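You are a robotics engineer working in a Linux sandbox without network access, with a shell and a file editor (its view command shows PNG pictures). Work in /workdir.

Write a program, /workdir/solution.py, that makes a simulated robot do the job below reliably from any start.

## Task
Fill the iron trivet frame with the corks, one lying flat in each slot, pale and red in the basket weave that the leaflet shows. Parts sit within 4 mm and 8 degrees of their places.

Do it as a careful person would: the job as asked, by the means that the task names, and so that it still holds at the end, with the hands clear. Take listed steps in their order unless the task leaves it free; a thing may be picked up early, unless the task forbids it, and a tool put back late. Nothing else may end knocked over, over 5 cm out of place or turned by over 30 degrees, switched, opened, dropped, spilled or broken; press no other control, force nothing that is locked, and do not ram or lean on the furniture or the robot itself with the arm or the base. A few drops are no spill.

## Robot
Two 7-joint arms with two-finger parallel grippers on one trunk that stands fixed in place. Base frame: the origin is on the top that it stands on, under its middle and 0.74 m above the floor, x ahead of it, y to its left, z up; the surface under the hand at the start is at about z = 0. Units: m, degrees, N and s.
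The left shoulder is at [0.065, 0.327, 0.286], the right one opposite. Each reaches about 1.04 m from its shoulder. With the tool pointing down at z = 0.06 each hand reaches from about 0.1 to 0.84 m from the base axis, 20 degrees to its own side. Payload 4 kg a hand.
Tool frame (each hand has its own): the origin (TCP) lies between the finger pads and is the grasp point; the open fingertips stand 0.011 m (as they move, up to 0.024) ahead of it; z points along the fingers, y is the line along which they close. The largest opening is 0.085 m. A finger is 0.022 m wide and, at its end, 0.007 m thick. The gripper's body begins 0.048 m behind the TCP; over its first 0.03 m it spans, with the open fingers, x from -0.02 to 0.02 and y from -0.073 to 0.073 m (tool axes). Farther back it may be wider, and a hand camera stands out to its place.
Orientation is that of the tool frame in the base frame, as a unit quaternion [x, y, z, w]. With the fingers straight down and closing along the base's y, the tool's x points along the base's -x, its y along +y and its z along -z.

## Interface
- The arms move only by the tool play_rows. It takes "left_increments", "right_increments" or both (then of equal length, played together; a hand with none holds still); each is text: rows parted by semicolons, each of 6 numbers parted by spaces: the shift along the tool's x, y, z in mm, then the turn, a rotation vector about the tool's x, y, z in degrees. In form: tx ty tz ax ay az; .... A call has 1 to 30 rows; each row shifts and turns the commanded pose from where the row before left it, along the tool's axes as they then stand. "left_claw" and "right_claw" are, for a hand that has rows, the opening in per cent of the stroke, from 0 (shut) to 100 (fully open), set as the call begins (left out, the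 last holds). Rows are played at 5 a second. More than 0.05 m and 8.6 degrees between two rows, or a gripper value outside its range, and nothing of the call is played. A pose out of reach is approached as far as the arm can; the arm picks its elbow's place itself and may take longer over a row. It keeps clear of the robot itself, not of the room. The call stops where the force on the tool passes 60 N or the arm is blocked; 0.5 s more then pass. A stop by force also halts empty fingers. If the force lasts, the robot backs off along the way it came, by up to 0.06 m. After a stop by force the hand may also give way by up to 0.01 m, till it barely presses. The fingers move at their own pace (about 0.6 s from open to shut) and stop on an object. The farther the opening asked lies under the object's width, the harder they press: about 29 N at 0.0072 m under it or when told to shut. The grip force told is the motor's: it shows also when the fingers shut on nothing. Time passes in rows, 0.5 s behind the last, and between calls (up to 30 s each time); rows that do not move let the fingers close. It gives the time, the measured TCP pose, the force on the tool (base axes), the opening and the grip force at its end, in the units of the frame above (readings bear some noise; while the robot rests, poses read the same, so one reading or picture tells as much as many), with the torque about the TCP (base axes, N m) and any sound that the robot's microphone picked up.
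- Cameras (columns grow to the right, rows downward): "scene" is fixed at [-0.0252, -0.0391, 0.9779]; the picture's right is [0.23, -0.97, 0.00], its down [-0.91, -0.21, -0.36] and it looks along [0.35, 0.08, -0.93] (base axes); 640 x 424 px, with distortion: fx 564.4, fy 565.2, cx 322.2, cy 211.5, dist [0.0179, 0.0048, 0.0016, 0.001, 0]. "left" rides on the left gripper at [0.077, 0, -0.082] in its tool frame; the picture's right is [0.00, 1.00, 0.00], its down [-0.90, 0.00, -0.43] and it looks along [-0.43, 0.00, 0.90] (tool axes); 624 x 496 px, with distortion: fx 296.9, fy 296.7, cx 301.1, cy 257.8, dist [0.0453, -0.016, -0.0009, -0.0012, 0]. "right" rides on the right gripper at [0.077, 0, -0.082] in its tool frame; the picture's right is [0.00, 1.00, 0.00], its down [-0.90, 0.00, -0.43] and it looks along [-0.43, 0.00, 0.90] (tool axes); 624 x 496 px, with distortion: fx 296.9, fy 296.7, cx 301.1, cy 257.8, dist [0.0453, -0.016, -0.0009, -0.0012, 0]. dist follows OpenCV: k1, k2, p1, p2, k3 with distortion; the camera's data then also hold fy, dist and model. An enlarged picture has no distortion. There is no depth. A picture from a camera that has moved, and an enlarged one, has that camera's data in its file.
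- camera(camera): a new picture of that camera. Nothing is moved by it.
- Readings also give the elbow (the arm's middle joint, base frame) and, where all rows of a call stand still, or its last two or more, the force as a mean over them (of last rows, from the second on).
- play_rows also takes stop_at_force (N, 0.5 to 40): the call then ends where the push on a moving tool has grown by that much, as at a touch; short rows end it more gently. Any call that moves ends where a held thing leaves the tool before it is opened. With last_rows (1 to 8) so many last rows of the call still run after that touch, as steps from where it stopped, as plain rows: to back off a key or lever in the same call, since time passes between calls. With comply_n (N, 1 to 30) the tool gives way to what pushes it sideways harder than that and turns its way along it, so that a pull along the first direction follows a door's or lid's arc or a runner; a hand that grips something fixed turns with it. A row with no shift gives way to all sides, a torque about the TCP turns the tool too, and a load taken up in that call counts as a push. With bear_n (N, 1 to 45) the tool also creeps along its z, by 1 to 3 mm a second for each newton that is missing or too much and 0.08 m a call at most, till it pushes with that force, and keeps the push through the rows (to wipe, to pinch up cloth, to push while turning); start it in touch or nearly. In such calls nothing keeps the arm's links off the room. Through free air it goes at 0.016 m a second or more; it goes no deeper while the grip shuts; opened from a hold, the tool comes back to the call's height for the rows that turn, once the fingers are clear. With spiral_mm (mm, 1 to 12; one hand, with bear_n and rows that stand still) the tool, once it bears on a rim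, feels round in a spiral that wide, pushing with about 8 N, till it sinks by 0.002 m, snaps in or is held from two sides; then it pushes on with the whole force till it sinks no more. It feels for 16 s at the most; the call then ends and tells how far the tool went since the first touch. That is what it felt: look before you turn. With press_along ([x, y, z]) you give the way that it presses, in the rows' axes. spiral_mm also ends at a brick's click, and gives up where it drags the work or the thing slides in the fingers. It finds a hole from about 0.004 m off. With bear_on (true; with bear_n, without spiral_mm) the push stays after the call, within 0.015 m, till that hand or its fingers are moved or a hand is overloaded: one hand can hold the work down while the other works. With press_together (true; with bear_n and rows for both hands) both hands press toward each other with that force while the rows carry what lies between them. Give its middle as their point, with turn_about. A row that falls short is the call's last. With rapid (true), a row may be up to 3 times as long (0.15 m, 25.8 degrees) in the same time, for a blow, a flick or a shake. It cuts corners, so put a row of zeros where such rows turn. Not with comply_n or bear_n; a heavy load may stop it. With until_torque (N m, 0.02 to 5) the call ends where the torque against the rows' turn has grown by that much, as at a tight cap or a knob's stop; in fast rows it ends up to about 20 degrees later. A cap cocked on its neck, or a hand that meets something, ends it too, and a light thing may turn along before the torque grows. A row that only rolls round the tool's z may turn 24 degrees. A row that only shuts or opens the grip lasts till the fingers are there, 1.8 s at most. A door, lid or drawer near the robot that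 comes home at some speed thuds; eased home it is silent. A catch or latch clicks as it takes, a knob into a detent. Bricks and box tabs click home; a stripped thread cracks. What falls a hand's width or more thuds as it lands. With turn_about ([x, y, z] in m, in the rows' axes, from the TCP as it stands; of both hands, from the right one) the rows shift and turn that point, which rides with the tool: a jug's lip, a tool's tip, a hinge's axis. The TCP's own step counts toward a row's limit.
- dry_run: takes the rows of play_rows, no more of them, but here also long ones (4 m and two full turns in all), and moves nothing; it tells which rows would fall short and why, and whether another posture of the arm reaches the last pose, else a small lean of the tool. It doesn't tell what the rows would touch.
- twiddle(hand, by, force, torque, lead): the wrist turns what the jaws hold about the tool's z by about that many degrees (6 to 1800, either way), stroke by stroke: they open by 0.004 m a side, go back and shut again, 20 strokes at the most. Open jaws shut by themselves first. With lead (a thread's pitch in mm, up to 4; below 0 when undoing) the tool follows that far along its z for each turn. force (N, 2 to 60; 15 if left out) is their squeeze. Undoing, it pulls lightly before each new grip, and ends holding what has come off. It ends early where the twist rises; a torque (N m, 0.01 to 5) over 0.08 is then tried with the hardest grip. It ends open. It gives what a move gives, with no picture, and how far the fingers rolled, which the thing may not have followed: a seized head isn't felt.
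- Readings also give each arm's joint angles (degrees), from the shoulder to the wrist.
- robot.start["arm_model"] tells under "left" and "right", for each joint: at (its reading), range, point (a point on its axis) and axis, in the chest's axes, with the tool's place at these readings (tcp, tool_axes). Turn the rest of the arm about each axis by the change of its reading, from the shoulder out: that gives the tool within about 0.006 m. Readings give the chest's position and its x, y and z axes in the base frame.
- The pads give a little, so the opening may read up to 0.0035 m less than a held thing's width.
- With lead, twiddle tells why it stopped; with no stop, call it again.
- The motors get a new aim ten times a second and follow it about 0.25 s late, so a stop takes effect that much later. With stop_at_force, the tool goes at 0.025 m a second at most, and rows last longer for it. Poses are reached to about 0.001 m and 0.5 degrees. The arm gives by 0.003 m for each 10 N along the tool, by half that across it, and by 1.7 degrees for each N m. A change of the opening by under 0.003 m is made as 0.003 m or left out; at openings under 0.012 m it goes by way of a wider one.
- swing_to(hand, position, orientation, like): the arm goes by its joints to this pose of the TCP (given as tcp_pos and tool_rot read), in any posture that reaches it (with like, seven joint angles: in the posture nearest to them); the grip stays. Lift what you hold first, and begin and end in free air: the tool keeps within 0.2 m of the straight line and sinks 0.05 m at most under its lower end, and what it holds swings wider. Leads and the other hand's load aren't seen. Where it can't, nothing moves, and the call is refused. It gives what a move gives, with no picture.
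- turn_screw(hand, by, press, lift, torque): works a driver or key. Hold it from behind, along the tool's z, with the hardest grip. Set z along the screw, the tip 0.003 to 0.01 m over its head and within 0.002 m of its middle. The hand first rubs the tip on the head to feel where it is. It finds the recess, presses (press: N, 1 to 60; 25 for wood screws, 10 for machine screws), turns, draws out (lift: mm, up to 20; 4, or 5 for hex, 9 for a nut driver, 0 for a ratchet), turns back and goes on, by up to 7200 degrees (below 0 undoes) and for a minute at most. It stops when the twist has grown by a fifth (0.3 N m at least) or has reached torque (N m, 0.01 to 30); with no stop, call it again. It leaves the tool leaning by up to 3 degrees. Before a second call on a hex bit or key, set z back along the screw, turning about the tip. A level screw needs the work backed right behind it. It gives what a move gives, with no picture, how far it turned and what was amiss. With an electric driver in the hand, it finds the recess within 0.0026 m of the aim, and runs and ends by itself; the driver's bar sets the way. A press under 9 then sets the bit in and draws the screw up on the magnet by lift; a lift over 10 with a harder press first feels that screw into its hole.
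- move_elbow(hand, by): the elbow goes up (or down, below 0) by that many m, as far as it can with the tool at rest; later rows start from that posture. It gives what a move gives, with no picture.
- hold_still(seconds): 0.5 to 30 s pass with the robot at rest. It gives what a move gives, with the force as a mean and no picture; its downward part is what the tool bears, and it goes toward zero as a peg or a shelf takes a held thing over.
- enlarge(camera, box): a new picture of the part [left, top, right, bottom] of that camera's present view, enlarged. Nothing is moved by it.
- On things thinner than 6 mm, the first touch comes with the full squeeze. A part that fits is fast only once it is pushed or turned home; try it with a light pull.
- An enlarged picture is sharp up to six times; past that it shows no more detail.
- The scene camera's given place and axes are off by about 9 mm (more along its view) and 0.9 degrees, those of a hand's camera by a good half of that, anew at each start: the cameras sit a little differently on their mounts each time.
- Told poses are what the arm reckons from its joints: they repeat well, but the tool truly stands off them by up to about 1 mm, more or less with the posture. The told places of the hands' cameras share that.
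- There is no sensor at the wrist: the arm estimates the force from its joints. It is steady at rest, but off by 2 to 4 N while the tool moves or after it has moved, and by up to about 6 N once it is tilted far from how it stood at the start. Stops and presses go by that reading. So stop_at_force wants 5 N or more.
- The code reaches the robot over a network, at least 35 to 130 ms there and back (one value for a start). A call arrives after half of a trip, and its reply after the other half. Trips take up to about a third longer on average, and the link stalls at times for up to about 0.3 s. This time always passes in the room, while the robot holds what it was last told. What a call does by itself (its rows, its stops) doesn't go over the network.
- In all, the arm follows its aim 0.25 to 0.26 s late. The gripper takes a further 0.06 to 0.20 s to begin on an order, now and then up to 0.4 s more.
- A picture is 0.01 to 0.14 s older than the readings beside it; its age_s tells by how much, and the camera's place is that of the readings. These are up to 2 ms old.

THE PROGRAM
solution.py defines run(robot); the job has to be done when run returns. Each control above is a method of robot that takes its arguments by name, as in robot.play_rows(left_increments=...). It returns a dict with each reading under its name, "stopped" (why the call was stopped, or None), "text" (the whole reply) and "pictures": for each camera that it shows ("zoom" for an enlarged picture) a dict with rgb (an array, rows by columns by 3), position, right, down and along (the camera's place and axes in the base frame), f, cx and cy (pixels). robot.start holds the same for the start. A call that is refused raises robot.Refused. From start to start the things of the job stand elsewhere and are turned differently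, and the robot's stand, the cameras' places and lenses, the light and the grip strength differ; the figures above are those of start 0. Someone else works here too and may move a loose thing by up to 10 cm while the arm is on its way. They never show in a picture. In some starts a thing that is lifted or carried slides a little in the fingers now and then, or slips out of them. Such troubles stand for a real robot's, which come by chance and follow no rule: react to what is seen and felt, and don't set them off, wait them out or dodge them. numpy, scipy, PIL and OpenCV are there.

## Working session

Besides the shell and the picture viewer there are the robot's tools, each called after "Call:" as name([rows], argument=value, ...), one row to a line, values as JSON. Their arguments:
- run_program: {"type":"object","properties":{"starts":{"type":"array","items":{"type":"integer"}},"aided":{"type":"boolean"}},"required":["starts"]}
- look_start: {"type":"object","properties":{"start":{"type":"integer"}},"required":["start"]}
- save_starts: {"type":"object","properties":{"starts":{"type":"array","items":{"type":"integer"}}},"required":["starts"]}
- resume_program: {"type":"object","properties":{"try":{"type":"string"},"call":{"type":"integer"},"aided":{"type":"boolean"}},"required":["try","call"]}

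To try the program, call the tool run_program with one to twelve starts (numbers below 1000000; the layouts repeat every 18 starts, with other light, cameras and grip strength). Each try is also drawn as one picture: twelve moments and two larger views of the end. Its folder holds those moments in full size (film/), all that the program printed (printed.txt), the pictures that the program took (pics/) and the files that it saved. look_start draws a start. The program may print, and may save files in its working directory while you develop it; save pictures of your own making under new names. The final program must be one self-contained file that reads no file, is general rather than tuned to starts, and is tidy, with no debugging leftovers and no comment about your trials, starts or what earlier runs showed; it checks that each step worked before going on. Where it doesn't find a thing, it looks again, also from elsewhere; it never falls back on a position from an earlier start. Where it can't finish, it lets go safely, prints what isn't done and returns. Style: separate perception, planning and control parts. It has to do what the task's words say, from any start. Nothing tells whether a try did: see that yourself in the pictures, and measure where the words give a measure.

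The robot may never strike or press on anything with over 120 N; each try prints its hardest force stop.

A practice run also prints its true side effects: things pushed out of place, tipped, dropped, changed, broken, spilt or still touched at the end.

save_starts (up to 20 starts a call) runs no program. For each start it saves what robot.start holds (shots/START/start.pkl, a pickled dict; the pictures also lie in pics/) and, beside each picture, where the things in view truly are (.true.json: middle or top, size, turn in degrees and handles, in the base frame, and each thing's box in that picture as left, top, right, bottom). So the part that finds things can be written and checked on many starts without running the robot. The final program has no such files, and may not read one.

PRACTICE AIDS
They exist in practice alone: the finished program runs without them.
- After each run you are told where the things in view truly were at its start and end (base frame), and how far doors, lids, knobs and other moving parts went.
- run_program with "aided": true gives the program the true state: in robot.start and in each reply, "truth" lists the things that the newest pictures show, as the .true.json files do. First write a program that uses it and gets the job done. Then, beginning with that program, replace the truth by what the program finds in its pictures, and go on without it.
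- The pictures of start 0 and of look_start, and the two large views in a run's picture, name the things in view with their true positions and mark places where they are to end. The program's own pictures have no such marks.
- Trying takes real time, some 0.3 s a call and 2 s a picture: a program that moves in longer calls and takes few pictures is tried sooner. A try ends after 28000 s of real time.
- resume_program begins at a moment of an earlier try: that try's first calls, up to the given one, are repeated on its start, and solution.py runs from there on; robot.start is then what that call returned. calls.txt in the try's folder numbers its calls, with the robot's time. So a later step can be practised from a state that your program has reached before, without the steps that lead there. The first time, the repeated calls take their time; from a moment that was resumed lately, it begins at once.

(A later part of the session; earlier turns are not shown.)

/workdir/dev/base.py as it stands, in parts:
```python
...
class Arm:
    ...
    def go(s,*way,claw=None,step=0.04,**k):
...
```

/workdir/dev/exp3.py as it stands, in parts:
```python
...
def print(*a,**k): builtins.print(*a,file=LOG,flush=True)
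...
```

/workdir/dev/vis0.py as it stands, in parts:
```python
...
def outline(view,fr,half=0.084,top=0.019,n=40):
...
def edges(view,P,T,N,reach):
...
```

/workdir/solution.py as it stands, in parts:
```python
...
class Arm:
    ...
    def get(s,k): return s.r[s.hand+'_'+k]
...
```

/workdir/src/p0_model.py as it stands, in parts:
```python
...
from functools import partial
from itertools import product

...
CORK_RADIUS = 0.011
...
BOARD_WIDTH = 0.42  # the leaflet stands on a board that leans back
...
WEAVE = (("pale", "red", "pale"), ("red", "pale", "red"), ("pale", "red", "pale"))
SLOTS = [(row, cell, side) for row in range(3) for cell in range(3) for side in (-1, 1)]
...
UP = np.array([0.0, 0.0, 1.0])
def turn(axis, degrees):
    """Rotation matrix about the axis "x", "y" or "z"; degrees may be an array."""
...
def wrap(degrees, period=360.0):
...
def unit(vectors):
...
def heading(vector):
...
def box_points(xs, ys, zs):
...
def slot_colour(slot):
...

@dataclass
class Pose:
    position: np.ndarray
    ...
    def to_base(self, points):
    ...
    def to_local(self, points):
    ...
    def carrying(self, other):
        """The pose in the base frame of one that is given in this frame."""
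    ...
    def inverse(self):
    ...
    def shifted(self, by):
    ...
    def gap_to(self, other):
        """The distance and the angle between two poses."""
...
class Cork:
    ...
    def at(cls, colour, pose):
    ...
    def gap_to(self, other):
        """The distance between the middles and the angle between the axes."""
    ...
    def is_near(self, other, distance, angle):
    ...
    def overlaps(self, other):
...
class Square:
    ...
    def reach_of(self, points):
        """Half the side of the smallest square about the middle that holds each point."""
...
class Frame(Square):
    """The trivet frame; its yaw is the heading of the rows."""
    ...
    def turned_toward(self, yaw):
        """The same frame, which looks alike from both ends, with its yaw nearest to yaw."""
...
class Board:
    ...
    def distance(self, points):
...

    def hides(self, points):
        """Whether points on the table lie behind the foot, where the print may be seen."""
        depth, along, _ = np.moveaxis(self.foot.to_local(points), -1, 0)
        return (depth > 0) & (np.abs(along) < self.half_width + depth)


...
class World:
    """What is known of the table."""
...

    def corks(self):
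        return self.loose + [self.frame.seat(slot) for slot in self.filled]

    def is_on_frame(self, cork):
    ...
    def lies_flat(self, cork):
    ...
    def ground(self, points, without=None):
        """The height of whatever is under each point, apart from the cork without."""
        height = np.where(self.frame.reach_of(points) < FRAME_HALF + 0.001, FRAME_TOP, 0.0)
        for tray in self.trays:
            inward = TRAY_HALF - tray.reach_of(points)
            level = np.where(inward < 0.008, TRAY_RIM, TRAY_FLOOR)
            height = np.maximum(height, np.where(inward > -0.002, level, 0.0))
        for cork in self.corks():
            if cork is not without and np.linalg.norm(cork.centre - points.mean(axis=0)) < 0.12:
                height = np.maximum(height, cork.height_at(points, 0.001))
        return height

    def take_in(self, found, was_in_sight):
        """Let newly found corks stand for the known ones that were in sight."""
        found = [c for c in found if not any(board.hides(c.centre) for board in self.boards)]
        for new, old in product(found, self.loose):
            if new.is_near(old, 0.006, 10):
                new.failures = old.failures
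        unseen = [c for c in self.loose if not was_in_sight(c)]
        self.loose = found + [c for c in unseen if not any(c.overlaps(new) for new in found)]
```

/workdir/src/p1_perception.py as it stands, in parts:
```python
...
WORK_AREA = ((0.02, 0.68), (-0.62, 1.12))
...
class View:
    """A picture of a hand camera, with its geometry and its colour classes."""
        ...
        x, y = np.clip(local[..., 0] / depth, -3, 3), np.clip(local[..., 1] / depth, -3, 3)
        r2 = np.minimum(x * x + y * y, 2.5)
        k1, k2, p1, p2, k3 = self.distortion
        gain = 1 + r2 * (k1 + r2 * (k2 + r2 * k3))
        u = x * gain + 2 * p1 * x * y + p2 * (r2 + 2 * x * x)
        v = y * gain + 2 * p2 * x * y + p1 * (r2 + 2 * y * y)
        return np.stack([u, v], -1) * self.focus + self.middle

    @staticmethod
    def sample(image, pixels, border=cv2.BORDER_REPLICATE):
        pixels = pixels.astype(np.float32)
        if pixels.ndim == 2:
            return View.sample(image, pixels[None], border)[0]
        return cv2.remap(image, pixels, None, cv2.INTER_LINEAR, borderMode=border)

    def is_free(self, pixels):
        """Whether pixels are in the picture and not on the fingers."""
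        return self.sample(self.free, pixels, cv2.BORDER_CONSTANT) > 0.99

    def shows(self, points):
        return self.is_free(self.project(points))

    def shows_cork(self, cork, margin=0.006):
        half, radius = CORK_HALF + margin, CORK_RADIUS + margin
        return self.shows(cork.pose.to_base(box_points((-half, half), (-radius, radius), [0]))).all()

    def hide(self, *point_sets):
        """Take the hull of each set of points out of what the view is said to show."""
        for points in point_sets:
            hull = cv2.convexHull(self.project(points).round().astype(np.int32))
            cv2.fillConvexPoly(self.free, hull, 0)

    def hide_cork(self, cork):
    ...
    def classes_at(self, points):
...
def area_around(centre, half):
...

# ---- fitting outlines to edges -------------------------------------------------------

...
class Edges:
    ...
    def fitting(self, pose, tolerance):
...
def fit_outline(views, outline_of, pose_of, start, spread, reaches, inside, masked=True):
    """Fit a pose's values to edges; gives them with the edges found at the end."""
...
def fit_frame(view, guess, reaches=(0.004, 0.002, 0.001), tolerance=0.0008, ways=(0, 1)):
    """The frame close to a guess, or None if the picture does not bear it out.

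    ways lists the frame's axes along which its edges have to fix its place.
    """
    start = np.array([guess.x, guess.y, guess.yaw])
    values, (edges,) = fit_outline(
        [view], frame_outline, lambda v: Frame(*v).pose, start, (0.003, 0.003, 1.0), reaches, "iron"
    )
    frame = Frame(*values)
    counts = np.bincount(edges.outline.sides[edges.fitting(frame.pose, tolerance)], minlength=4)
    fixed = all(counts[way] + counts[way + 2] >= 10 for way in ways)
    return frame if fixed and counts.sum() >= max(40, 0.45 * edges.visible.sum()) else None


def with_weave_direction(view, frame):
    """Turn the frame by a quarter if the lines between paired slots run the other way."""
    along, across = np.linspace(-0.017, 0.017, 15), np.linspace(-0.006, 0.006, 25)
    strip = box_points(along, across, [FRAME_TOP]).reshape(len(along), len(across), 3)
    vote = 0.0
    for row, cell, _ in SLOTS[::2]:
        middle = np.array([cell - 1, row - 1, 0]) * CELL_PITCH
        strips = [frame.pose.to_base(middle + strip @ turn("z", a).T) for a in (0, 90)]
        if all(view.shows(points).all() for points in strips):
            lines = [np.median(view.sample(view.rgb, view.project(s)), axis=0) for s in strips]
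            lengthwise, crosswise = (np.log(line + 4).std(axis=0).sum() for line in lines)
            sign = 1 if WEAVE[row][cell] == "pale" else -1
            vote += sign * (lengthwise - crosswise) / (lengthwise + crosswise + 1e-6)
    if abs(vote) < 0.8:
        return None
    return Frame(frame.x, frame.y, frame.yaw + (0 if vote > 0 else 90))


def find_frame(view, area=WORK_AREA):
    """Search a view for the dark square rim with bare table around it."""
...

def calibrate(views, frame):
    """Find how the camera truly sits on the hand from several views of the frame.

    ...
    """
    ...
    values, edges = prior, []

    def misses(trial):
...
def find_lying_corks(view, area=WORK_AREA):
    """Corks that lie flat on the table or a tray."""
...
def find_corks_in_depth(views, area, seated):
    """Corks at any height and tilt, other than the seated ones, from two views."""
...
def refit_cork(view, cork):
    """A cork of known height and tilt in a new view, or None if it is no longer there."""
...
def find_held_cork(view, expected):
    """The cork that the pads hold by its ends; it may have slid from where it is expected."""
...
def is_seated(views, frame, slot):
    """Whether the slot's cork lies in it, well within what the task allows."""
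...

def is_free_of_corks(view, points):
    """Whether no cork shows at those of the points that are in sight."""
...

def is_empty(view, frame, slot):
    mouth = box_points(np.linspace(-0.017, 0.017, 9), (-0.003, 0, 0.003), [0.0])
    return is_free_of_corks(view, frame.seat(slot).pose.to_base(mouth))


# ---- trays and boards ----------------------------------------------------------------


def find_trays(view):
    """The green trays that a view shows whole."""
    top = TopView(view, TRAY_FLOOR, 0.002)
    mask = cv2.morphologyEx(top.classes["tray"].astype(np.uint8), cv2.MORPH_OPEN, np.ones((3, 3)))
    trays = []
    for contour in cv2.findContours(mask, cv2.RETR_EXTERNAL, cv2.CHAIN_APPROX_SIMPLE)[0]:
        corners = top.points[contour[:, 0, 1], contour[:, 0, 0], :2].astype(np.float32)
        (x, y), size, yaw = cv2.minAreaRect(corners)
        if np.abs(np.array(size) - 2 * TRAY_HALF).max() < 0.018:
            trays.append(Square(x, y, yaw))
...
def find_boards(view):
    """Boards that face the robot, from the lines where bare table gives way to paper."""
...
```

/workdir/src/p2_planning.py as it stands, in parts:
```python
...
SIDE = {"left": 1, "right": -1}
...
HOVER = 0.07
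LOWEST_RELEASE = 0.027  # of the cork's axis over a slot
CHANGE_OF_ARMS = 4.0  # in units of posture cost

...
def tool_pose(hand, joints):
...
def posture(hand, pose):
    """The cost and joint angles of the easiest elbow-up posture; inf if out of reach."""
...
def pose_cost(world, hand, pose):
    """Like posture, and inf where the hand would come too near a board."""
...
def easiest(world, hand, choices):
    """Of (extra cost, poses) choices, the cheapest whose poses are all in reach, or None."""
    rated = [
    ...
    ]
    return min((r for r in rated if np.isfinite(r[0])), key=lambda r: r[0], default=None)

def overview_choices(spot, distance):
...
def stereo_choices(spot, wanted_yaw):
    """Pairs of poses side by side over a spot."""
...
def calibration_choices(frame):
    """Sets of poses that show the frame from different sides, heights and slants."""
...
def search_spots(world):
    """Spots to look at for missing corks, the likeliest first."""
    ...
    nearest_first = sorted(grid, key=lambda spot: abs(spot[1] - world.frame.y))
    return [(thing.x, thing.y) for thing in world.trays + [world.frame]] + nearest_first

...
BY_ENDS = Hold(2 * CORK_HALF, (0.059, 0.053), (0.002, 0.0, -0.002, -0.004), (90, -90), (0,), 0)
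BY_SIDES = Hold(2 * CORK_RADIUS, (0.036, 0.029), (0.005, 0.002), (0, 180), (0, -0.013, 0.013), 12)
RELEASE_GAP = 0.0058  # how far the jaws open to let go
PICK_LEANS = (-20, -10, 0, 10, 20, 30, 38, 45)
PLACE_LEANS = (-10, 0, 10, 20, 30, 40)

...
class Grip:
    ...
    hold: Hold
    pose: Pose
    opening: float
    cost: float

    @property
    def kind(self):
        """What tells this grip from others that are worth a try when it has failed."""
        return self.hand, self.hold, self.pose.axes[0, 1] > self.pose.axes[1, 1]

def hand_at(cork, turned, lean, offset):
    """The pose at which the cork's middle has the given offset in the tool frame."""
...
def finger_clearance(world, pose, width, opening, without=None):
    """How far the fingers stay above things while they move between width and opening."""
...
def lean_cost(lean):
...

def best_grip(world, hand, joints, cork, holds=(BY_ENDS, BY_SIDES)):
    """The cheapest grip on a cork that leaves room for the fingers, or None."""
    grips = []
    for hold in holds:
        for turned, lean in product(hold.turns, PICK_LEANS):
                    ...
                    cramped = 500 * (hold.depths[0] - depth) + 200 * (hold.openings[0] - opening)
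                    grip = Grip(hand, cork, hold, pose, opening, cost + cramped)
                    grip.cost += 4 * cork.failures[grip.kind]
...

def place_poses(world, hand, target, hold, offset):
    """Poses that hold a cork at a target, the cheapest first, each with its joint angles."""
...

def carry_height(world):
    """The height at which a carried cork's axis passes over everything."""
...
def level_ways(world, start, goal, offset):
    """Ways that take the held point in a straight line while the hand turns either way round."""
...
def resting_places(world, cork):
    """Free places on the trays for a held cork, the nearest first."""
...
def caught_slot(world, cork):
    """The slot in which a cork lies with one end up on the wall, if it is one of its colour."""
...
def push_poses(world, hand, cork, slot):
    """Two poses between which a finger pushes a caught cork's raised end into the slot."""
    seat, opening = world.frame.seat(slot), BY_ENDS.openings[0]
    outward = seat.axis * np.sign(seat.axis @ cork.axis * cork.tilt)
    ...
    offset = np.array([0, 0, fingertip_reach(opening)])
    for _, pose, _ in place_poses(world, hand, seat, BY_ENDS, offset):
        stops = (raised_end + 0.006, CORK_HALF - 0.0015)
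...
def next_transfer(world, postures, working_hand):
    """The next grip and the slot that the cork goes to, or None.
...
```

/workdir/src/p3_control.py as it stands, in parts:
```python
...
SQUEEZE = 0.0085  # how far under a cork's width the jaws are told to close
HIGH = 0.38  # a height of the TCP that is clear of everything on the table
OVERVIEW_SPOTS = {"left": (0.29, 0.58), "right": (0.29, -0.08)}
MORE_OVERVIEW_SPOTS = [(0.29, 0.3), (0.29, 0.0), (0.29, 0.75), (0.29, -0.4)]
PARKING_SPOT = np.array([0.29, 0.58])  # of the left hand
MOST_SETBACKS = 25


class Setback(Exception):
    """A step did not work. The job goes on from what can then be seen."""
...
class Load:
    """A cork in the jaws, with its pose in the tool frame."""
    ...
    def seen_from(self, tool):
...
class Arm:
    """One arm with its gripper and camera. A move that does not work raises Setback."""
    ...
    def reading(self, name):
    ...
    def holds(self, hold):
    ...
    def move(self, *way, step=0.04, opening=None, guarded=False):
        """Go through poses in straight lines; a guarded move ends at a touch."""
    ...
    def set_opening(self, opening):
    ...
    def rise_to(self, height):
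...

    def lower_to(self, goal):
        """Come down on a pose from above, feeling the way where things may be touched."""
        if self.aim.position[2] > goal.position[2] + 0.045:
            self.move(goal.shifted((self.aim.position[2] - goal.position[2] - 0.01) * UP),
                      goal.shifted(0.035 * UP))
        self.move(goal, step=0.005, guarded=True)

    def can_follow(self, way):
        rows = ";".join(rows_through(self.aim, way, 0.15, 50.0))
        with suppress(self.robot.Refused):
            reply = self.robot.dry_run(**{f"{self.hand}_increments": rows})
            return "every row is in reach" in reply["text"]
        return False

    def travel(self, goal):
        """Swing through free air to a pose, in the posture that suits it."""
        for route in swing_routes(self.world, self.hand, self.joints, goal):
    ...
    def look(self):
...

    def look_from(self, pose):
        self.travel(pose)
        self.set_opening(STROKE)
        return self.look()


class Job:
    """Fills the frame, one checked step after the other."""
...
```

```bash
cd /workdir; python3 - <<'EOF'
p='src/p3_control.py'; s=open(p).read()
s=s[:s.index("class Job:")]
s=s.replace('''OVERVIEW_SPOTS = {"left": (0.29, 0.58), "right": (0.29, -0.08)}
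MORE_OVERVIEW_SPOTS = [(0.29, 0.3), (0.29, 0.0), (0.29, 0.75), (0.29, -0.4)]
PARKING_SPOT = np.array([0.29, 0.58])  # of the left hand
MOST_SETBACKS = 25
''','''OVERVIEW_DISTANCE = 0.48
OVERVIEW_SPOTS = [(0.29, -0.05), (0.29, 0.3), (0.24, 0.1), (0.29, 0.75), (0.29, -0.4)]
PARKING_SPOT = np.array([0.29, 0.58])  # of the left hand; the right one parks opposite
MOST_SETBACKS = 30
''')
a=s.index("    def lower_to("); b=s.index("    def can_follow")
s=s[:a]+'''    def lower_to(self, goal):
        """Move over a pose and come down on it, feeling the way where things may be touched."""
        height = max(self.aim.position[2] - goal.position[2], 0.0)
        if height > 0.04:
            self.move(goal.shifted(height * UP), goal.shifted(0.035 * UP))
            self.move(goal, step=0.005, guarded=True)
        else:
            self.move(goal.shifted(height * UP), goal, step=0.005, guarded=True)

    def let_go(self):
        """Open a little, and rise clear."""
        width, self.load = self.load.hold.width, None
        self.set_opening(width + RELEASE_GAP)
        self.move(self.aim.shifted(HOVER * UP))

'''+s[b:]
s+='''class Team:
    """Both arms. They take turns, and the idle one waits high up on its own side."""

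    def __init__(self, robot, world):
        self.world = world
        self.arms = {hand: Arm(robot, hand, world) for hand in SIDE}
        self.working = self.arms["right"]
        self.parked = set()

    def park(self, arm):
        if arm.hand not in self.parked:
            spot = PARKING_SPOT * (1, SIDE[arm.hand])
            _, (pose,) = easiest(self.world, arm.hand, overview_choices(spot, OVERVIEW_DISTANCE))
            arm.travel(pose)
            self.parked.add(arm.hand)

    def use(self, hand):
        for arm in self.arms.values():
            if arm.hand != hand:
                self.park(arm)
        self.parked.discard(hand)
        self.working = self.arms[hand]
        return self.working

    def use_for(self, choices):
        """Set the arm to work that best reaches one of some sets of poses; gives that set."""
        options = []
        for hand in self.arms:
            cost, poses = easiest(self.world, hand, choices)
            options.append((cost + CHANGE_OF_ARMS * (hand != self.working.hand), hand, poses))
        _, hand, poses = min(options, key=lambda option: option[0])
        if poses:
            self.use(hand)
        return poses


class Observer:
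    """Takes the cameras to where something has to be seen, and keeps the world up to date."""

    def __init__(self, team, world):
        self.team, self.world = team, world
        self.yaws = cycle((0, 60, -60))  # a second look at something comes from another side

    def survey(self):
        """Find the frame, the trays, the boards and the corks from high up."""
        for arm in self.team.arms.values():
            arm.rise_to(HIGH)
        self.team.use("right")
        self._note_overview(self.team.arms["left"].look_from(self.team.arms["left"].aim))
        for view in self._overviews(OVERVIEW_SPOTS):
            self._note_overview(view)
            if self.world.frame is not None and len(self.world.trays) >= 2:
                return
        if self.world.frame is None:
            raise Setback("the frame is not in sight")

    def calibrate(self, arm):
        """Find out, once for each arm, how its camera sits and how it sees the table."""
        if arm.mount is not None:
            return
        _, poses = easiest(self.world, arm.hand, calibration_choices(self.world.frame))
        if not poses:
            raise Setback(f"the {arm.hand} camera cannot be brought over the frame")
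        views = [arm.look_from(pose) for pose in poses]
        result = calibrate_mount(views, self.world.frame)
        if result is None:
            self._find_frame_again()
            raise Setback("the views of the frame do not agree")
        arm.mount, self.world.frame = result
        arm.table_tone = np.mean([view.table_tone for view in views], axis=0)

    def locate_frame(self, view):
        """Measure the frame in a view, and search the view if it is not where it was."""
        frame = fit_frame(view, self.world.frame, (0.006, 0.003, 0.001))
        if frame is None:
            found = find_frame(view)
            frame = found and fit_frame(view, found)
        return self._note_frame(view, frame)

    def inspect_frame(self):
        """See from two places how each slot is, and which corks lie on and around the frame."""
        world, before = self.world, self.world.frame
        views = self._stereo_views((before.x, before.y))
        if not views or not all([self.locate_frame(view) for view in views]):
            self._find_frame_again()
            raise Setback("the frame is not where it was")
        frame = world.frame
        if np.hypot(frame.x - before.x, frame.y - before.y) > 0.03:
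            raise Setback("the frame has been moved")
        world.filled = {slot for slot in SLOTS if is_seated(views, frame, slot)}
        world.loose = [cork for cork in world.loose if not world.is_on_frame(cork)]
        if len(world.filled) < len(SLOTS):
            self._note_corks_in_depth(views, (frame.x, frame.y))
        empty = {slot for slot in SLOTS if all(is_empty(view, frame, slot) for view in views)}
        world.covered = set(SLOTS) - world.filled - empty

    def examine(self, spot):
        """See from two places which corks lie around a spot."""
        views = self._stereo_views(spot)
        if views:
            self._note_trays(views[0])
            self._note_corks_in_depth(views, spot)

    def look_again(self, arm, cork):
        """The cork below the hand as it lies now, or None if it is not there."""
        world, view = self.world, arm.look()
        if world.lies_flat(cork):
            self._note_lying_corks(view, area_around(cork.centre, 0.14))
            near = [c for c in world.loose if c is not cork and c.is_near(cork, 0.03, 90)]
            again = min(near, key=lambda c: c.gap_to(cork)[0], default=None)
        else:
            again = refit_cork(view, cork)
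            world.take_in([again] if again else [], lambda known: known is cork)
        world.loose = [known for known in world.loose if known is not cork]
        return again

    def measure_load(self, arm):
        """A view past the held cork, after seeing how it sits in the fingers."""
        view = arm.look()
        if arm.load.hold is BY_ENDS:
            cork = find_held_cork(view, arm.load.seen_from(view.tool))
            if cork is not None:
                arm.load.pose = view.tool.inverse().carrying(cork.pose)
        view.hide_cork(arm.load.seen_from(view.tool))
        return view

    def _overviews(self, spots):
        for spot in spots:
            for pose in self.team.use_for(overview_choices(spot, OVERVIEW_DISTANCE)):
                yield self.team.working.look_from(pose)

    def _stereo_views(self, spot):
        poses = self.team.use_for(stereo_choices(spot, next(self.yaws)))
        if poses:
            self.calibrate(self.team.working)
        return [self.team.working.look_from(pose) for pose in poses]

    def _find_frame_again(self):
        for view in self._overviews([(0.29, self.world.frame.y)] + OVERVIEW_SPOTS):
            if self._note_frame(view, find_frame(view)):
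                return
        raise Setback("the frame is not in sight")

    def _note_overview(self, view):
        for board in find_boards(view):
            self.world.add_board(board)
        self._note_frame(view, find_frame(view))
        self._note_trays(view)
        self._note_lying_corks(view, WORK_AREA)

    def _note_frame(self, view, frame):
        world = self.world
        if frame is None or world.is_print(view.camera.position, frame.pose.position):
            return False
        world.frame = frame.turned_toward(world.frame.yaw if world.frame else 45.0)
        return True

    def _note_trays(self, view):
        for new in find_trays(view):
            others = [t for t in self.world.trays if np.hypot(t.x - new.x, t.y - new.y) > 0.2]
            self.world.trays = others + [new]

    def _note_lying_corks(self, view, area):
        world = self.world
        raised = [cork for cork in world.loose if not world.lies_flat(cork)]
        found = [
            cork
            for cork in find_lying_corks(view, area)
            if not world.is_on_frame(cork)
            and not world.is_print(view.camera.position, cork.centre)
            and not any(cork.overlaps(other) for other in raised)
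        ]
        world.take_in(found, lambda c: c not in raised and is_in_sight(c, [view], area))

    def _note_corks_in_depth(self, views, spot):
        world, area = self.world, area_around(spot, 0.2)
        found = []
        for cork in find_corks_in_depth(views, area, world.seated()):
            slot = world.slot_of(cork)
            if slot is not None:
                world.filled.add(slot)
            elif not world.is_print(views[0].camera.position, cork.centre):
                found.append(cork)
        world.take_in(found, lambda cork: is_in_sight(cork, views, area))


class Job:
    """Fills the frame in checked steps, and takes stock after each one that did not work."""

    def __init__(self, robot):
        self.world = World()
        self.team = Team(robot, self.world)
        self.observer = Observer(self.team, self.world)
        self.frame_in_doubt = False
        self.left_cork_at = None
        self.spots_searched = 0
        self.pushes = Counter()

    def run(self):
        for _ in range(MOST_SETBACKS):
            try:
                while self.step():
                    pass
                break
            except Setback as setback:
                print(f"Setback: {setback}.")
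                self.frame_in_doubt = True
                self.free_hand(self.team.working)
        for arm in self.team.arms.values():
            with suppress(Setback):
                self.team.park(arm)
        self.report()

    def step(self):
        """Do the next useful thing; False when there is none left."""
        if self.world.frame is None:
            self.observer.survey()
        elif self.left_cork_at is not None:
            spot, self.left_cork_at = self.left_cork_at, None
            self.observer.examine(spot)
        elif self.frame_in_doubt:
            self.observer.inspect_frame()
            self.frame_in_doubt = False
        elif len(self.world.filled) < len(SLOTS):
            return self.push_caught_cork() or self.transfer_cork() or self.search()
        else:
            return False
        return True

    def report(self):
        missing = [slot for slot in SLOTS if slot not in self.world.filled]
        if self.world.frame is None:
            print("Not done: the trivet frame was not found.")
        elif missing:
            for row, cell, _ in missing:
                print(f"Not done: no {WEAVE[row][cell]} cork in row {row + 1}, cell {cell + 1}.")
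        elif self.frame_in_doubt:
            print("Not done: the last look over the filled frame.")
        else:
            print("Done: a cork lies flat in each slot.")

    def search(self):
        """Look at one more spot for missing corks; False when all have been looked at."""
        spots = search_spots(self.world)
        if self.spots_searched >= len(spots):
            return False
        self.spots_searched += 1
        self.frame_in_doubt = bool(self.world.covered) and self.spots_searched <= 2
        self.observer.examine(spots[self.spots_searched - 1])
        return True

    def transfer_cork(self):
        """Fetch a cork and seat it; one whose ends are blocked is first laid on a tray."""
        postures = {hand: arm.joints for hand, arm in self.team.arms.items()}
        plan = next_transfer(self.world, postures, self.team.working.hand)
        if plan is None:
            return False
        grip, slot = plan
        arm = self.team.use(grip.hand)
        self.observer.calibrate(arm)
        self.pick(arm, grip)
        self.spots_searched = 0
        if self.world.covered:
            self.frame_in_doubt = True
        if arm.load.hold is BY_ENDS:
            self.seat(arm, slot)
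        else:
            self.free_hand(arm)
        return True

    def pick(self, arm, grip):
        try:
            for _ in range(3):
                arm.travel(grip.pose.shifted(HOVER * UP))
                arm.set_opening(grip.opening)
                cork = self.observer.look_again(arm, grip.cork)
                if cork is None:
                    raise Setback("the cork is not where it was seen")
                new = best_grip(self.world, arm.hand, arm.joints, cork)
                if new is None:
                    raise Setback("there is no room to grip the cork")
                (distance, angle), grip = grip.pose.gap_to(new.pose), new
                if distance < 0.025 and angle < 20:
                    return self.close_on(arm, grip)
            raise Setback("the cork does not lie still")
        except Setback:
            grip.cork.failures[grip.kind] += 1
            raise

    def close_on(self, arm, grip):
        if abs(arm.reading("width") - grip.opening) > 0.002:
            arm.set_opening(grip.opening)
        arm.lower_to(grip.pose)
        arm.set_opening(grip.hold.width - SQUEEZE)
        if not arm.holds(grip.hold):
            arm.set_opening(grip.opening)
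            raise Setback("the jaws did not close on the cork")
        self.world.loose.remove(grip.cork)
        arm.load = Load(grip.cork.colour, grip.hold, grip.pose.inverse().carrying(grip.cork.pose))

    def carry(self, arm, target):
        """Take the held cork over a target, low and level if the arm can do that."""
        world, offset = self.world, arm.load.pose.position
        height = max(carry_height(world), self.load_height(arm) + 0.02 * world.is_on_frame(target))
        height = min(height, carry_height(world) + 0.01)
        arm.move(arm.aim.shifted((height - self.load_height(arm)) * UP), step=0.02)
        lift = (height - target.centre[2]) * UP
        poses = place_poses(world, arm.hand, target, arm.load.hold, offset, arm.joints)
        if not poses:
            raise Setback("the place for the cork is out of reach")
        for pose in poses[:6]:
            for way in level_ways(world, arm.aim, pose.shifted(lift), offset):
                if arm.can_follow(way + [pose]):
                    return arm.move(*way, step=0.03)
        arm.move(arm.aim.shifted(0.04 * UP))
        arm.travel(poses[0].shifted(lift + 0.04 * UP))
        arm.move(poses[0].shifted(lift))

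    @staticmethod
    def load_height(arm):
        return arm.load.seen_from(arm.aim).centre[2]

    def seat(self, arm, slot):
        """Lower the held cork into a slot in two stages, each after a look, and check it."""
        world = self.world
        lengthwise = (0,) if slot_colour(slot) == "pale" else (1,)
        self.carry(arm, world.frame.seat(slot))
        view = self.observer.measure_load(arm)
        frame = fit_frame(view, world.frame, ways=lengthwise)
        if frame is None:
            arm.move(arm.aim.shifted(0.09 * UP))
            if not self.observer.locate_frame(self.observer.measure_load(arm)):
                raise Setback("the frame is not where it was")
            self.carry(arm, world.frame.seat(slot))
        for spare in (0.007, 0.0):
            if frame is None:
                view = self.observer.measure_load(arm)
                frame = fit_frame(view, world.frame, ways=())
            if frame is None:
                raise Setback("the frame is not where it was")
            if not is_empty(view, frame, slot):
                raise Setback("the slot is not free")
            world.frame, frame = frame, None
            cork = arm.load.seen_from(view.tool)
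            arm.lower_to(release_pose(world, arm.aim, cork, slot).shifted(spare * UP))
        arm.let_go()
        view = arm.look()
        world.frame = fit_frame(view, world.frame, ways=()) or world.frame
        if not is_seated([view], world.frame, slot):
            raise Setback("the cork is not seen lying flat in its slot")
        world.filled.add(slot)
        self.frame_in_doubt |= len(world.filled) == len(SLOTS)

    def push_caught_cork(self):
        """Push in a cork that lies in its slot with one end up on the wall."""
        world, arm = self.world, self.team.working
        for cork in world.loose:
            slot = caught_slot(world, cork)
            poses = slot and self.pushes[slot] < 3 and push_poses(world, arm.hand, cork, slot)
            if not poses:
                continue
            self.pushes[slot] += 1
            self.frame_in_doubt = True
            arm.travel(poses[0].shifted(HOVER * UP))
            arm.set_opening(PUSH_OPENING)
            view = arm.look()
            cork = self.observer.look_again(arm, cork)
            if cork is None or not self.observer.locate_frame(view):
                raise Setback("the cork is not where it was seen")
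            start, end = push_poses(world, arm.hand, cork, slot) or poses
            if start.gap_to(poses[0])[1] < 20:
                arm.lower_to(start)
                arm.move(end, step=0.002, guarded=True)
                arm.move(start, start.shifted(HOVER * UP))
            return True
        return False

    def free_hand(self, arm):
        """Lay down what the hand still holds, on a tray if it can, and rise clear."""
        if arm.load is not None:
            with suppress(Setback):
                if arm.holds(arm.load.hold):
                    self.carry_to_tray(arm)
            with suppress(Setback):
                if arm.holds(arm.load.hold):
                    centre = arm.load.seen_from(arm.aim).centre
                    drop = centre[2] - CORK_RADIUS - self.world.ground(centre[None])[0] - 0.001
                    arm.lower_to(arm.aim.shifted(-drop * UP))
            self.left_cork_at = arm.pose.position[:2]
            with suppress(Setback):
                arm.let_go()
        with suppress(Setback):
            arm.rise_to(0.13)

    def carry_to_tray(self, arm):
        load = arm.load
        places = resting_places(self.world, load.seen_from(arm.aim))
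        in_reach = (
            p for p in places if place_poses(self.world, arm.hand, p, load.hold, load.pose.position)
        )
        for place in islice(in_reach, 4):
            self.carry(arm, place)
            if is_bare_tray(self.observer.measure_load(arm), place):
                return


def run(robot):
    Job(robot).run()
'''
s=s.replace('''        height = max(carry_height(world), self.load_height(arm) + 0.02 * world.is_on_frame(target))
        height = min(height, carry_height(world) + 0.01)
        arm.move(arm.aim.shifted((height - self.load_height(arm)) * UP), step=0.02)
''','''        height = carry_height(world)
        arm.move(arm.aim.shifted((height - arm.aim.to_base(offset)[2]) * UP), step=0.02)
''').replace('''    @staticmethod
    def load_height(arm):
        return arm.load.seen_from(arm.aim).centre[2]

''','')
s=s.replace('''    def look_from(self, pose):
        self.travel(pose)
''','''    def look_from(self, pose):
        if pose is not self.aim:
            self.travel(pose)
''')
open(p,'w').write(s)

p='src/p2_planning.py'; s=open(p).read()
s=s.replace('''    """Of (extra cost, poses) choices, the cheapest whose poses are all in reach, or None."""''','''    """Of (extra cost, poses) choices, the cheapest with its cost; no poses if none is in reach."""''')
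s=s.replace("    return min((r for r in rated if np.isfinite(r[0])), key=lambda r: r[0], default=None)","    return min([(np.inf, [])] + rated, key=lambda choice: choice[0])")
s=s.replace('''    pose: Pose
    opening: float
    cost: float
''','''    turned: float
    pose: Pose
    opening: float
    cost: float
''').replace("self.hand, self.hold, self.pose.axes[0, 1] > self.pose.axes[1, 1]","self.hand, self.hold, self.turned").replace("Grip(hand, cork, hold, pose,","Grip(hand, cork, hold, turned, pose,")
s=s.replace("def best_grip(world, hand, joints, cork, holds=(BY_ENDS, BY_SIDES)):","def best_grip(world, hand, joints, cork):").replace("for hold in holds:","for hold in (BY_ENDS, BY_SIDES):")
a=s.index("def place_poses"); b=s.index("def carry_height")
s=s[:a]+'''def place_poses(world, hand, target, hold, offset, joints=None):
    """Poses that hold a cork at a target, the easiest first, coming from some joint angles."""
    rated = []
    for turned, lean in product(hold.turns, PLACE_LEANS):
        pose = hand_at(target, turned, lean, offset)
        cost, q = pose_cost(world, hand, pose)
        if np.isfinite(cost + pose_cost(world, hand, pose.shifted(HOVER * UP))[0]):
            travel = 0.0 if joints is None else np.abs(q - joints).max() / 200
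            rated.append((cost + 3 * lean_cost(lean) + travel, pose))
    return [pose for _, pose in sorted(rated, key=lambda option: option[0])]


def release_pose(world, aim, cork, slot):
    """The aim, corrected so that the held cork is right over a slot, as low as the fingers can go."""
    seat = world.frame.seat(slot)
    twist = turn("z", wrap(seat.yaw - cork.yaw, 180))
    seated = Pose(seat.centre + twist @ (aim.position - cork.centre), twist @ aim.axes)
    spare = finger_clearance(world, seated, BY_ENDS.width, BY_ENDS.width + RELEASE_GAP)
    return seated.shifted(max(LEAST_DROP, 0.0008 - spare) * UP)


'''+s[b:]
s=s.replace("LOWEST_RELEASE = 0.027  # of the cork's axis over a slot\n","LEAST_DROP = 0.007  # a cork is let go this far over its seat, where the slot is still roomy\n")
s=s.replace("RELEASE_GAP = 0.0058  # how far the jaws open to let go\n","RELEASE_GAP = 0.0058  # how far the jaws open to let go\nPUSH_OPENING = 0.059\n")
s=s.replace("world.frame.seat(slot), BY_ENDS.openings[0]","world.frame.seat(slot), PUSH_OPENING").replace("for _, pose, _ in place_poses(world, hand, seat, BY_ENDS, offset):","for pose in place_poses(world, hand, seat, BY_ENDS, offset):")
s=s.replace("for thing in world.trays + [world.frame]]","for thing in world.trays]").replace("[(thing.x, thing.y) for thing in world.trays]","[(tray.x, tray.y) for tray in world.trays]")
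open(p,'w').write(s)

p='src/p1_perception.py'; s=open(p).read()
s=s.replace("def calibrate(views, frame):","def calibrate_mount(views, frame):")
a=s.index("    def shows_cork"); b=s.index("    def hide(self")
s=s[:a]+s[b:]
s=s.replace('''# ---- fitting outlines''','''def is_in_sight(cork, views, area):
    """Whether a search of an area in some views would have come upon a cork."""
    corners = cork.pose.to_base(box_points((-0.03, 0.03), (-0.018, 0.018), [0.0]))
    low, high = np.transpose(area)
    within = ((low < corners[:, :2]) & (corners[:, :2] < high)).all()
    return within and all(view.shows(corners).all() for view in views)


# ---- fitting outlines''')
a=s.index("def is_free_of_corks"); b=s.index("# ---- trays and boards")
s=s[:a]+'''def is_empty(view, frame, slot):
    """Whether no cork shows in the part of a slot's mouth that is in sight."""
    mouth = box_points(np.linspace(-0.017, 0.017, 9), (-0.003, 0, 0.003), [0.0])
    points = frame.seat(slot).pose.to_base(mouth)
    classes = view.classes_at(points)
    return ((classes["pale"] | classes["red"]) & view.shows(points)).mean() < 0.15


def is_bare_tray(view, place):
    """Whether nothing but tray shows where a cork is to be laid down."""
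    room = box_points(np.linspace(-0.03, 0.03, 9), np.linspace(-0.024, 0.024, 7), [-CORK_RADIUS])
    points = place.pose.to_base(room)
    in_sight = view.shows(points)
    return (view.classes_at(points)["tray"] & in_sight).sum() > max(15, 0.85 * in_sight.sum())


'''+s[b:]
a=s.index("    ways lists the frame's axes"); b=s.index("def with_weave")
s=s[:a]+'''    ways lists the frame's axes along which its edges have to fix its place. Along any
    other axis for which too little of the rim is seen, the guess stands.
    """
    start = np.array([guess.x, guess.y, guess.yaw])
    values, (edges,) = fit_outline(
        [view], frame_outline, lambda v: Frame(*v).pose, start, (0.003, 0.003, 1.0), reaches, "iron"
    )
    pose = Frame(*values).pose
    counts = np.bincount(edges.outline.sides[edges.fitting(pose, tolerance)], minlength=4)
    fixed = counts[:2] + counts[2:] >= 10
    if not fixed[list(ways)].all() or counts.sum() < max(40, 0.45 * edges.visible.sum()):
        return None
    x, y, _ = pose.to_base(pose.to_local(guess.pose.position) * np.r_[~fixed, 0])
    return Frame(x, y, values[2])


'''+s[b:]
open(p,'w').write(s)

p='src/p0_model.py'; s=open(p).read()
s=s.replace("from itertools import product","from itertools import cycle, islice, product")
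a=s.index("    def hides(self, points):"); b=s.index("@dataclass\nclass World")
s=s[:a].rstrip()+"\n\n\n"+s[b:]
s=s.replace('''    def corks(self):
        return self.loose + [self.frame.seat(slot) for slot in self.filled]
''','''    def seated(self):
        return [self.frame.seat(slot) for slot in self.filled]

    def slot_of(self, cork):
        """The slot in which a cork lies as it should, or None."""
        return next((s for s in SLOTS if cork.is_near(self.frame.seat(s), 0.0035, 5)), None)

    def is_print(self, eye, point):
        """Whether what seems to lie at a point is really a picture on a board before it."""
        sight = np.linspace(point, eye, 60)
        return any(board.distance(sight).min() == 0 for board in self.boards)

    def add_board(self, new):
        """Note a board; of two sightings of the same one, the more definite is kept."""
        for i, old in enumerate(self.boards):
            depth, along, _ = old.foot.to_local(new.foot.position)
            if abs(depth) < 0.04 and abs(along) < BOARD_WIDTH * 0.8:
                self.boards[i] = min(old, new, key=lambda board: board.half_width)
                return
        self.boards.append(new)
''').replace("for cork in self.corks():","for cork in self.loose + self.seated():")
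s=s.replace("        found = [c for c in found if not any(board.hides(c.centre) for board in self.boards)]\n","")
open(p,'w').write(s)
EOF
cd dev; cat > t16.py <<'EOF'
from lib import *
import built
# first swings from all saved starts
for n in list(range(18))+list(range(100,120)):
    st=pickle.load(open(f'../shots/{n}/start.pkl','rb')); w=World(); out=[n]
    for h,spot in (('left',(0.29,0.58)),('right',(0.29,-0.05))):
        q=np.array(st[h+'_joint angles']); p=tool_pose(h,q); c,(g,)=easiest(w,h,overview_choices(spot,0.48))
        q2=posture(h,g)[1]; P=np.array([tool_pose(h,x).position for x in np.linspace(q,q2,30)])
        d=unit(g.position-p.position); e=P-p.position; dev=np.linalg.norm(e-np.clip(e@d,0,np.linalg.norm(g.position-p.position))[:,None]*d,axis=1).max()
        out+=[h[0],np.array(st[h+'_tcp_pos']),round(np.linalg.norm(p.position-st[h+'_tcp_pos'])*1e3,1),q.round()[:3],round(dev,2),P[:,2].min().round(2),round(tool_pose(h,q2).gap_to(g)[0],5)]
    print(*out)
print(q2,g)
EOF
python3 t16.py
```

```text
0 l [0.42 0.35 0.3 ] 14.5 [120. -47.  72.] 0.12 0.29 0.0 r [ 0.38 -0.02  0.31] 2.2 [42. 19. -4.] 0.0 0.31 0.0
1 l [0.45 0.3  0.31] 14.4 [-43.  27. -72.] 0.05 0.29 0.0 r [ 0.43 -0.15  0.33] 9.2 [ -5.  20. -44.] 0.01 0.33 0.0
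2 l [0.41 0.21 0.32] 15.9 [-37.  25. -80.] 0.07 0.3 0.0 r [ 0.37 -0.07  0.33] 3.7 [ 28.  14. -15.] 0.0 0.33 0.0
3 l [0.06 0.8  0.27] 3.3 [-81.  24.  14.] 0.04 0.27 0.0 r [0.38 0.03 0.29] 1.9 [51. 24.  4.] 0.0 0.29 0.0
4 l [0.44 0.32 0.28] 17.4 [-52.  36. -87.] 0.06 0.25 0.0 r [ 0.38 -0.01  0.3 ] 1.2 [44. 20. -1.] 0.0 0.3 0.0
5 l [0.46 0.3  0.28] 15.7 [132. -48.  80.] 0.13 0.27 0.0 r [ 0.45 -0.1   0.29] 5.7 [ 10.  24. -30.] 0.0 0.28 0.0
6 l [0.41 0.21 0.29] 8.9 [-15.  13. -41.] 0.06 0.29 0.0 r [ 0.45 -0.09  0.28] 6.1 [ 14.  25. -28.] 0.0 0.28 0.0
7 l [0.45 0.55 0.27] 7.5 [-7. 23. 34.] 0.0 0.27 0.0 r [ 0.38 -0.02  0.31] 1.6 [41. 19. -4.] 0.0 0.31 0.0
8 l [0.45 0.37 0.27] 17.4 [-57.  41. -88.] 0.07 0.23 0.0 r [0.38 0.01 0.34] 1.8 [48. 21.  2.] 0.0 0.34 0.0
9 l [0.49 0.44 0.3 ] 8.1 [10. 21. 36.] 0.01 0.3 0.0 r [ 0.46 -0.05  0.27] 3.1 [ 26.  26. -14.] 0.0 0.27 0.0
10 l [0.06 0.8  0.28] 4.3 [-78.  24.  18.] 0.04 0.28 0.0 r [0.38 0.01 0.25] 1.4 [48. 24.  1.] 0.0 0.24 0.0
11 l [0.52 0.45 0.29] 12.1 [19. 30. 56.] 0.01 0.29 0.0 r [ 0.37 -0.05  0.3 ] 2.4 [37. 17. -6.] 0.0 0.3 0.0
12 l [0.39 0.24 0.34] 15.6 [131. -34.  78.] 0.1 0.33 0.0 r [ 0.45 -0.11  0.33] 5.8 [ 11.  21. -26.] 0.0 0.32 0.0
13 l [0.37 0.27 0.34] 16.0 [110. -18.  80.] 0.06 0.34 0.0 r [ 0.45 -0.08  0.25] 6.2 [ 13.  26. -29.] 0.0 0.25 0.0
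14 l [0.44 0.44 0.33] 14.8 [34. 22. 74.] 0.01 0.34 0.0 r [0.38 0.01 0.25] 1.8 [46. 24. -2.] 0.0 0.25 0.0
15 l [0.42 0.61 0.33] 7.2 [-17.  22.  31.] 0.0 0.33 0.0 r [0.37 0.05 0.34] 1.6 [51. 25.  2.] 0.0 0.34 0.0
16 l [0.52 0.41 0.26] 13.6 [29. 36. 68.] 0.02 0.27 0.0 r [ 0.45 -0.12  0.3 ] 7.6 [  6.  22. -34.] 0.0 0.29 0.0
17 l [0.45 0.61 0.31] 6.7 [-17.  25.  30.] 0.0 0.31 0.0 r [ 0.38 -0.01  0.25] 1.7 [42. 22. -3.] 0.0 0.25 0.0
100 l [0.06 0.68 0.33] 2.8 [-81.   5.  10.] 0.03 0.33 0.0 r [0.38 0.02 0.25] 1.3 [48. 25. -0.] 0.0 0.25 0.0
101 l [0.48 0.41 0.34] 13.7 [33. 23. 67.] 0.01 0.34 0.0 r [ 0.37 -0.07  0.33] 3.6 [ 28.  13. -15.] 0.0 0.33 0.0
102 l [0.5  0.3  0.29] 15.8 [-38.  40. -80.] 0.06 0.26 0.0 r [ 0.44 -0.12  0.24] 7.2 [  5.  25. -35.] 0.0 0.24 0.0
103 l [0.48 0.25 0.33] 10.5 [-22.  24. -49.] 0.05 0.32 0.0 r [ 0.45 -0.1   0.25] 6.1 [ 11.  25. -30.] 0.0 0.25 0.0
104 l [0.48 0.54 0.25] 7.0 [-3. 27. 36.] 0.0 0.25 0.0 r [ 0.38 -0.02  0.35] 1.6 [44. 18.  0.] 0.0 0.35 0.0
105 l [0.46 0.55 0.29] 6.7 [-9. 22. 30.] 0.0 0.29 0.0 r [0.37 0.02 0.26] 1.3 [46. 25. -2.] 0.0 0.26 0.0
106 l [0.48 0.37 0.32] 14.1 [40. 25. 69.] 0.02 0.32 0.0 r [ 0.45 -0.08  0.33] 4.7 [ 18.  23. -21.] 0.0 0.33 0.0
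107 l [0.48 0.5  0.31] 9.8 [ 9. 24. 47.] 0.01 0.31 0.0 r [0.38 0.01 0.3 ] 1.0 [47. 22. -0.] 0.0 0.3 0.0
108 l [0.49 0.39 0.34] 12.5 [32. 24. 60.] 0.02 0.34 0.0 r [ 0.46 -0.07  0.26] 4.9 [ 19.  26. -22.] 0.0 0.26 0.0
109 l [0.47 0.28 0.25] 15.0 [-39.  36. -74.] 0.06 0.23 0.0 r [ 0.44 -0.14  0.33] 9.0 [ -1.  21. -41.] 0.01 0.33 0.0
110 l [0.45 0.3  0.34] 13.8 [-41.  24. -68.] 0.05 0.32 0.0 r [ 0.37 -0.06  0.33] 3.3 [ 30.  15. -14.] 0.0 0.33 0.0
111 l [0.06 0.68 0.32] 1.5 [-86.   6.   4.] 0.04 0.32 0.0 r [0.45 0.09 0.28] 2.0 [49. 38.  4.] 0.01 0.28 0.0
112 l [0.41 0.35 0.33] 14.2 [118. -46.  69.] 0.13 0.33 0.0 r [ 0.38 -0.03  0.32] 1.6 [41. 18. -4.] 0.0 0.32 0.0
113 l [0.46 0.29 0.31] 14.3 [-40.  27. -69.] 0.05 0.29 0.0 r [ 0.45 -0.11  0.28] 6.7 [  9.  23. -31.] 0.0 0.28 0.0
114 l [0.41 0.21 0.35] 6.1 [ -5.   9. -28.] 0.05 0.34 0.0 r [ 0.43 -0.15  0.28] 8.5 [ -3.  21. -40.] 0.0 0.28 0.0
115 l [0.51 0.48 0.3 ] 9.5 [ 8. 26. 43.] 0.01 0.31 0.0 r [0.38 0.03 0.33] 1.9 [52. 23.  6.] 0.0 0.33 0.0
116 l [0.47 0.42 0.27] 7.8 [15. 19. 37.] 0.01 0.27 0.0 r [ 0.46 -0.05  0.27] 3.4 [ 28.  27. -12.] 0.0 0.27 0.0
117 l [0.46 0.42 0.31] 12.5 [29. 19. 59.] 0.01 0.32 0.0 r [ 0.38 -0.01  0.31] 2.4 [44. 20. -2.] 0.0 0.31 0.0
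118 l [0.36 0.4  0.35] 13.0 [-130.  -36.  -67.] 0.12 0.36 0.0 r [0.37 0.04 0.29] 1.9 [50. 25.  0.] 0.0 0.29 0.0
119 l [0.41 0.36 0.33] 14.3 [114. -42.  71.] 0.12 0.33 0.0 r [ 0.37 -0.05  0.3 ] 2.2 [ 34.  16. -10.] 0.0 0.3 0.0
[ 37.63  20.06   0.    70.17  -9.28 101.6  141.45] Pose(position=array([ 0.34, -0.05,  0.38]), axes=array([[-0.97,  0.  , -0.26],
       [ 0.  ,  1.  ,  0.  ],
       [ 0.26,  0.  , -0.97]]))
```

```bash
cd /workdir; cat > dev/make.py <<'EOF'
import glob,sys
src=''.join(open(f).read() for f in sorted(glob.glob('/workdir/src/p*.py')))
for t in sys.argv[1:]: src+='\n\n'+open(f'/workdir/dev/{t}.py').read()
open('/workdir/solution.py','w').write(src)
print(len(src.splitlines()),'lines')
EOF
cat > dev/tail.py <<'EOF'
import builtins,pickle,time,traceback
np.set_printoptions(precision=1,suppress=True,linewidth=200)
LOG=open('log.txt','w'); META=[]; DEV={'T':None,'own':None,'clock':0,'tag':''}
def log(*a): builtins.print('%6.1f'%DEV['clock'],*a,file=LOG,flush=True)
def print(*a): log('PRINT',*a); builtins.print(*a)
def _tc(T): return [Cork('pale' if 'pale' in t['name'] else 'red',np.array(t['centre']),t['yaw']+90,t['tilt']-90) for t in T if 'cork' in t['name']]
def _tf(T): return [Frame(*t['centre'][:2],t['yaw']) for t in T if 'frame' in t['name']][0]
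def _watch(T):
    if not T: return
    old=DEV['T']
    if old and len(old)==len(T):
        for i,(a,b) in enumerate(zip(old,T)):
            if (np.linalg.norm(np.array(a['centre'])-b['centre'])>0.004 or abs(wrap(a['yaw']-b['yaw']))>6) and not (DEV['own'] is not None and i==DEV['own']):
                log('MOVED',i,a['name'],a['centre'],a['yaw'],'->',b['centre'],b['yaw'],b['tilt'])
    DEV['T']=T
def _look(self):
    r=self.robot.camera(camera=self.hand); p=r['pictures'][self.hand]; _watch(r.get('truth'))
    m={k:v for k,v in p.items() if k!='rgb'}; w=self.world
    m.update(hand=self.hand,width=self.reading('width'),mount=self.mount,tone=self.table_tone,truth=r.get('truth'),tag='%s<%s'%tuple(f.name for f in traceback.extract_stack()[-2:-4:-1]),clock=DEV['clock'],frame=w.frame and (w.frame.x,w.frame.y,w.frame.yaw),filled=set(w.filled),loose=[(c.colour,c.centre,c.yaw,c.tilt) for c in w.loose],load=self.load and (self.load.colour,self.load.pose.position,self.load.pose.axes))
    META.append(m); pickle.dump(META,open('meta.pkl','wb')); log('   pic',len(META)-1,m['tag'])
    return View(p,self.reading('width'),self.mount,self.table_tone)
Arm.look=_look
_call0=Arm._call
def _call(self,control,**k):
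    try: _call0(self,control,**k)
    finally:
        DEV['clock']=self.reply['clock']
        if self.reply.get('stopped'): log('STOP',self.reply['text'][:300].replace('\n',' '))
Arm._call=_call
def _wrap(cls,name,before=None,after=None):
    f=getattr(cls,name)
    def g(self,*a,**k):
        if before: before(self,*a,**k)
        r=f(self,*a,**k)
        if after: after(self,r,*a,**k)
        return r
    setattr(cls,name,g)
def _desc(p): return 'pos %s yaw %.0f lean %.0f'%(np.round(p.position*1e3),wrap(heading(p.axes[:,1])-90),np.degrees(np.arcsin(p.axes[2,0])))
def _b_close(self,arm,g):
    DEV['own']=None
    if DEV['T']:
        d=[np.linalg.norm(np.array(t['centre'])-g.cork.centre) for t in DEV['T']]; i=int(np.argmin(d))
        if d[i]<0.02: DEV['own']=i
    log('PICK',arm.hand,g.cork.colour,np.round(g.cork.centre*1e3),'ends' if g.hold is BY_ENDS else 'SIDES',_desc(g.pose),'off',g.pose.to_local(g.cork.centre)*1e3,'cost %.1f sup %.2f'%(g.cost,g.cork.support),'err',DEV['own'] is not None and (g.cork.centre-DEV['T'][DEV['own']]['centre'])*1e3)
_wrap(Job,'close_on',_b_close)
def _b_go(self):
    log('  letgo',_desc(self.aim),'inhand',self.load.pose.position*1e3,'z %.1f'%(self.load.seen_from(self.pose).centre[2]*1e3),'w',self.reading('width'),'F',self.reading('contact_force'))
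_wrap(Arm,'let_go',_b_go)
def _a_seat(self,r,arm,slot):
    e=None
    if DEV['own'] is not None:
        t=DEV['T'][DEV['own']]; s=_tf(DEV['T']).turned_toward(self.world.frame.yaw).seat(slot); e=(s.pose.to_local(np.array(t['centre']))*1e3,t['tilt'])
    log('SEATED',slot,e); DEV['own']=None
_wrap(Job,'seat',None,_a_seat)
def _state(self,r,*a):
    w=self.world
    log('STATE frame',w.frame and np.array([w.frame.x*1e3,w.frame.y*1e3,w.frame.yaw]),'filled',len(w.filled),'covered',w.covered,'trays',[np.round([t.x*1e3,t.y*1e3,t.yaw]) for t in w.trays],'boards',[np.round([*b.foot.position[:2]*1e3,heading(b.foot.axes[:,0]),b.half_width*1e3]) for b in w.boards],'loose',Counter(c.colour for c in w.loose),[(c.colour,np.round(c.centre*1e3),round(c.yaw),round(c.tilt),round(c.support,2)) for c in w.loose if not w.lies_flat(c) or not any(t.reach_of(c.centre)<0.11 for t in w.trays)])
for _n in ('survey','inspect_frame','examine'): _wrap(Observer,_n,(lambda n: lambda s,*a: log(n.upper(),a))(_n),_state)
_wrap(Team,'park',lambda s,a: a.hand not in s.parked and log('PARK',a.hand))
_cal0=calibrate_mount
def calibrate_mount(v,f):
    r=_cal0(v,f); log('CAL',r and (r[0][:3]*1e3,np.round(r[0][3:],2).tolist(),r[1])); return r
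_cf0=Arm.can_follow
def _cf(self,way):
    r=_cf0(self,way)
    if not r: log('  cannot follow',_desc(way[-1]))
    return r
Arm.can_follow=_cf
_sw0=Arm._swing
def _sw(self,pose,joints):
    try: _sw0(self,pose,joints)
    except Setback as e: log('  swing failed',_desc(pose),joints,self.joints,e); raise
    if np.abs(self.joints-joints).max()>25: log('  swing posture differs',joints,self.joints)
Arm._swing=_sw
def run(robot):
    t0=time.process_time(); DEV['T']=robot.start.get('truth'); job=DEV['job']=Job(robot)
    try: job.run()
    except Exception: log(traceback.format_exc()); raise
    log('cpu',time.process_time()-t0,'pics',len(META))
    T=robot.camera(camera='scene').get('truth')
    if T:
        f=_tf(T); E=[min(((c.gap_to(f.seat(s))[0]*1e3,c.gap_to(f.seat(s))[1]) for s in SLOTS if slot_colour(s)==c.colour)) for c in _tc(T)]
        print('TRUTH worst mm/deg',np.max(E,axis=0),'n',len(E),'clock',DEV['clock'])
EOF
python3 dev/make.py tail; python3 -c "
import ast;ast.parse(open('solution.py').read())"; python3 -m pyflakes src/../solution.py 2>&1 | head
```

```text
1863 lines
python3.13: No module named pyflakes
```

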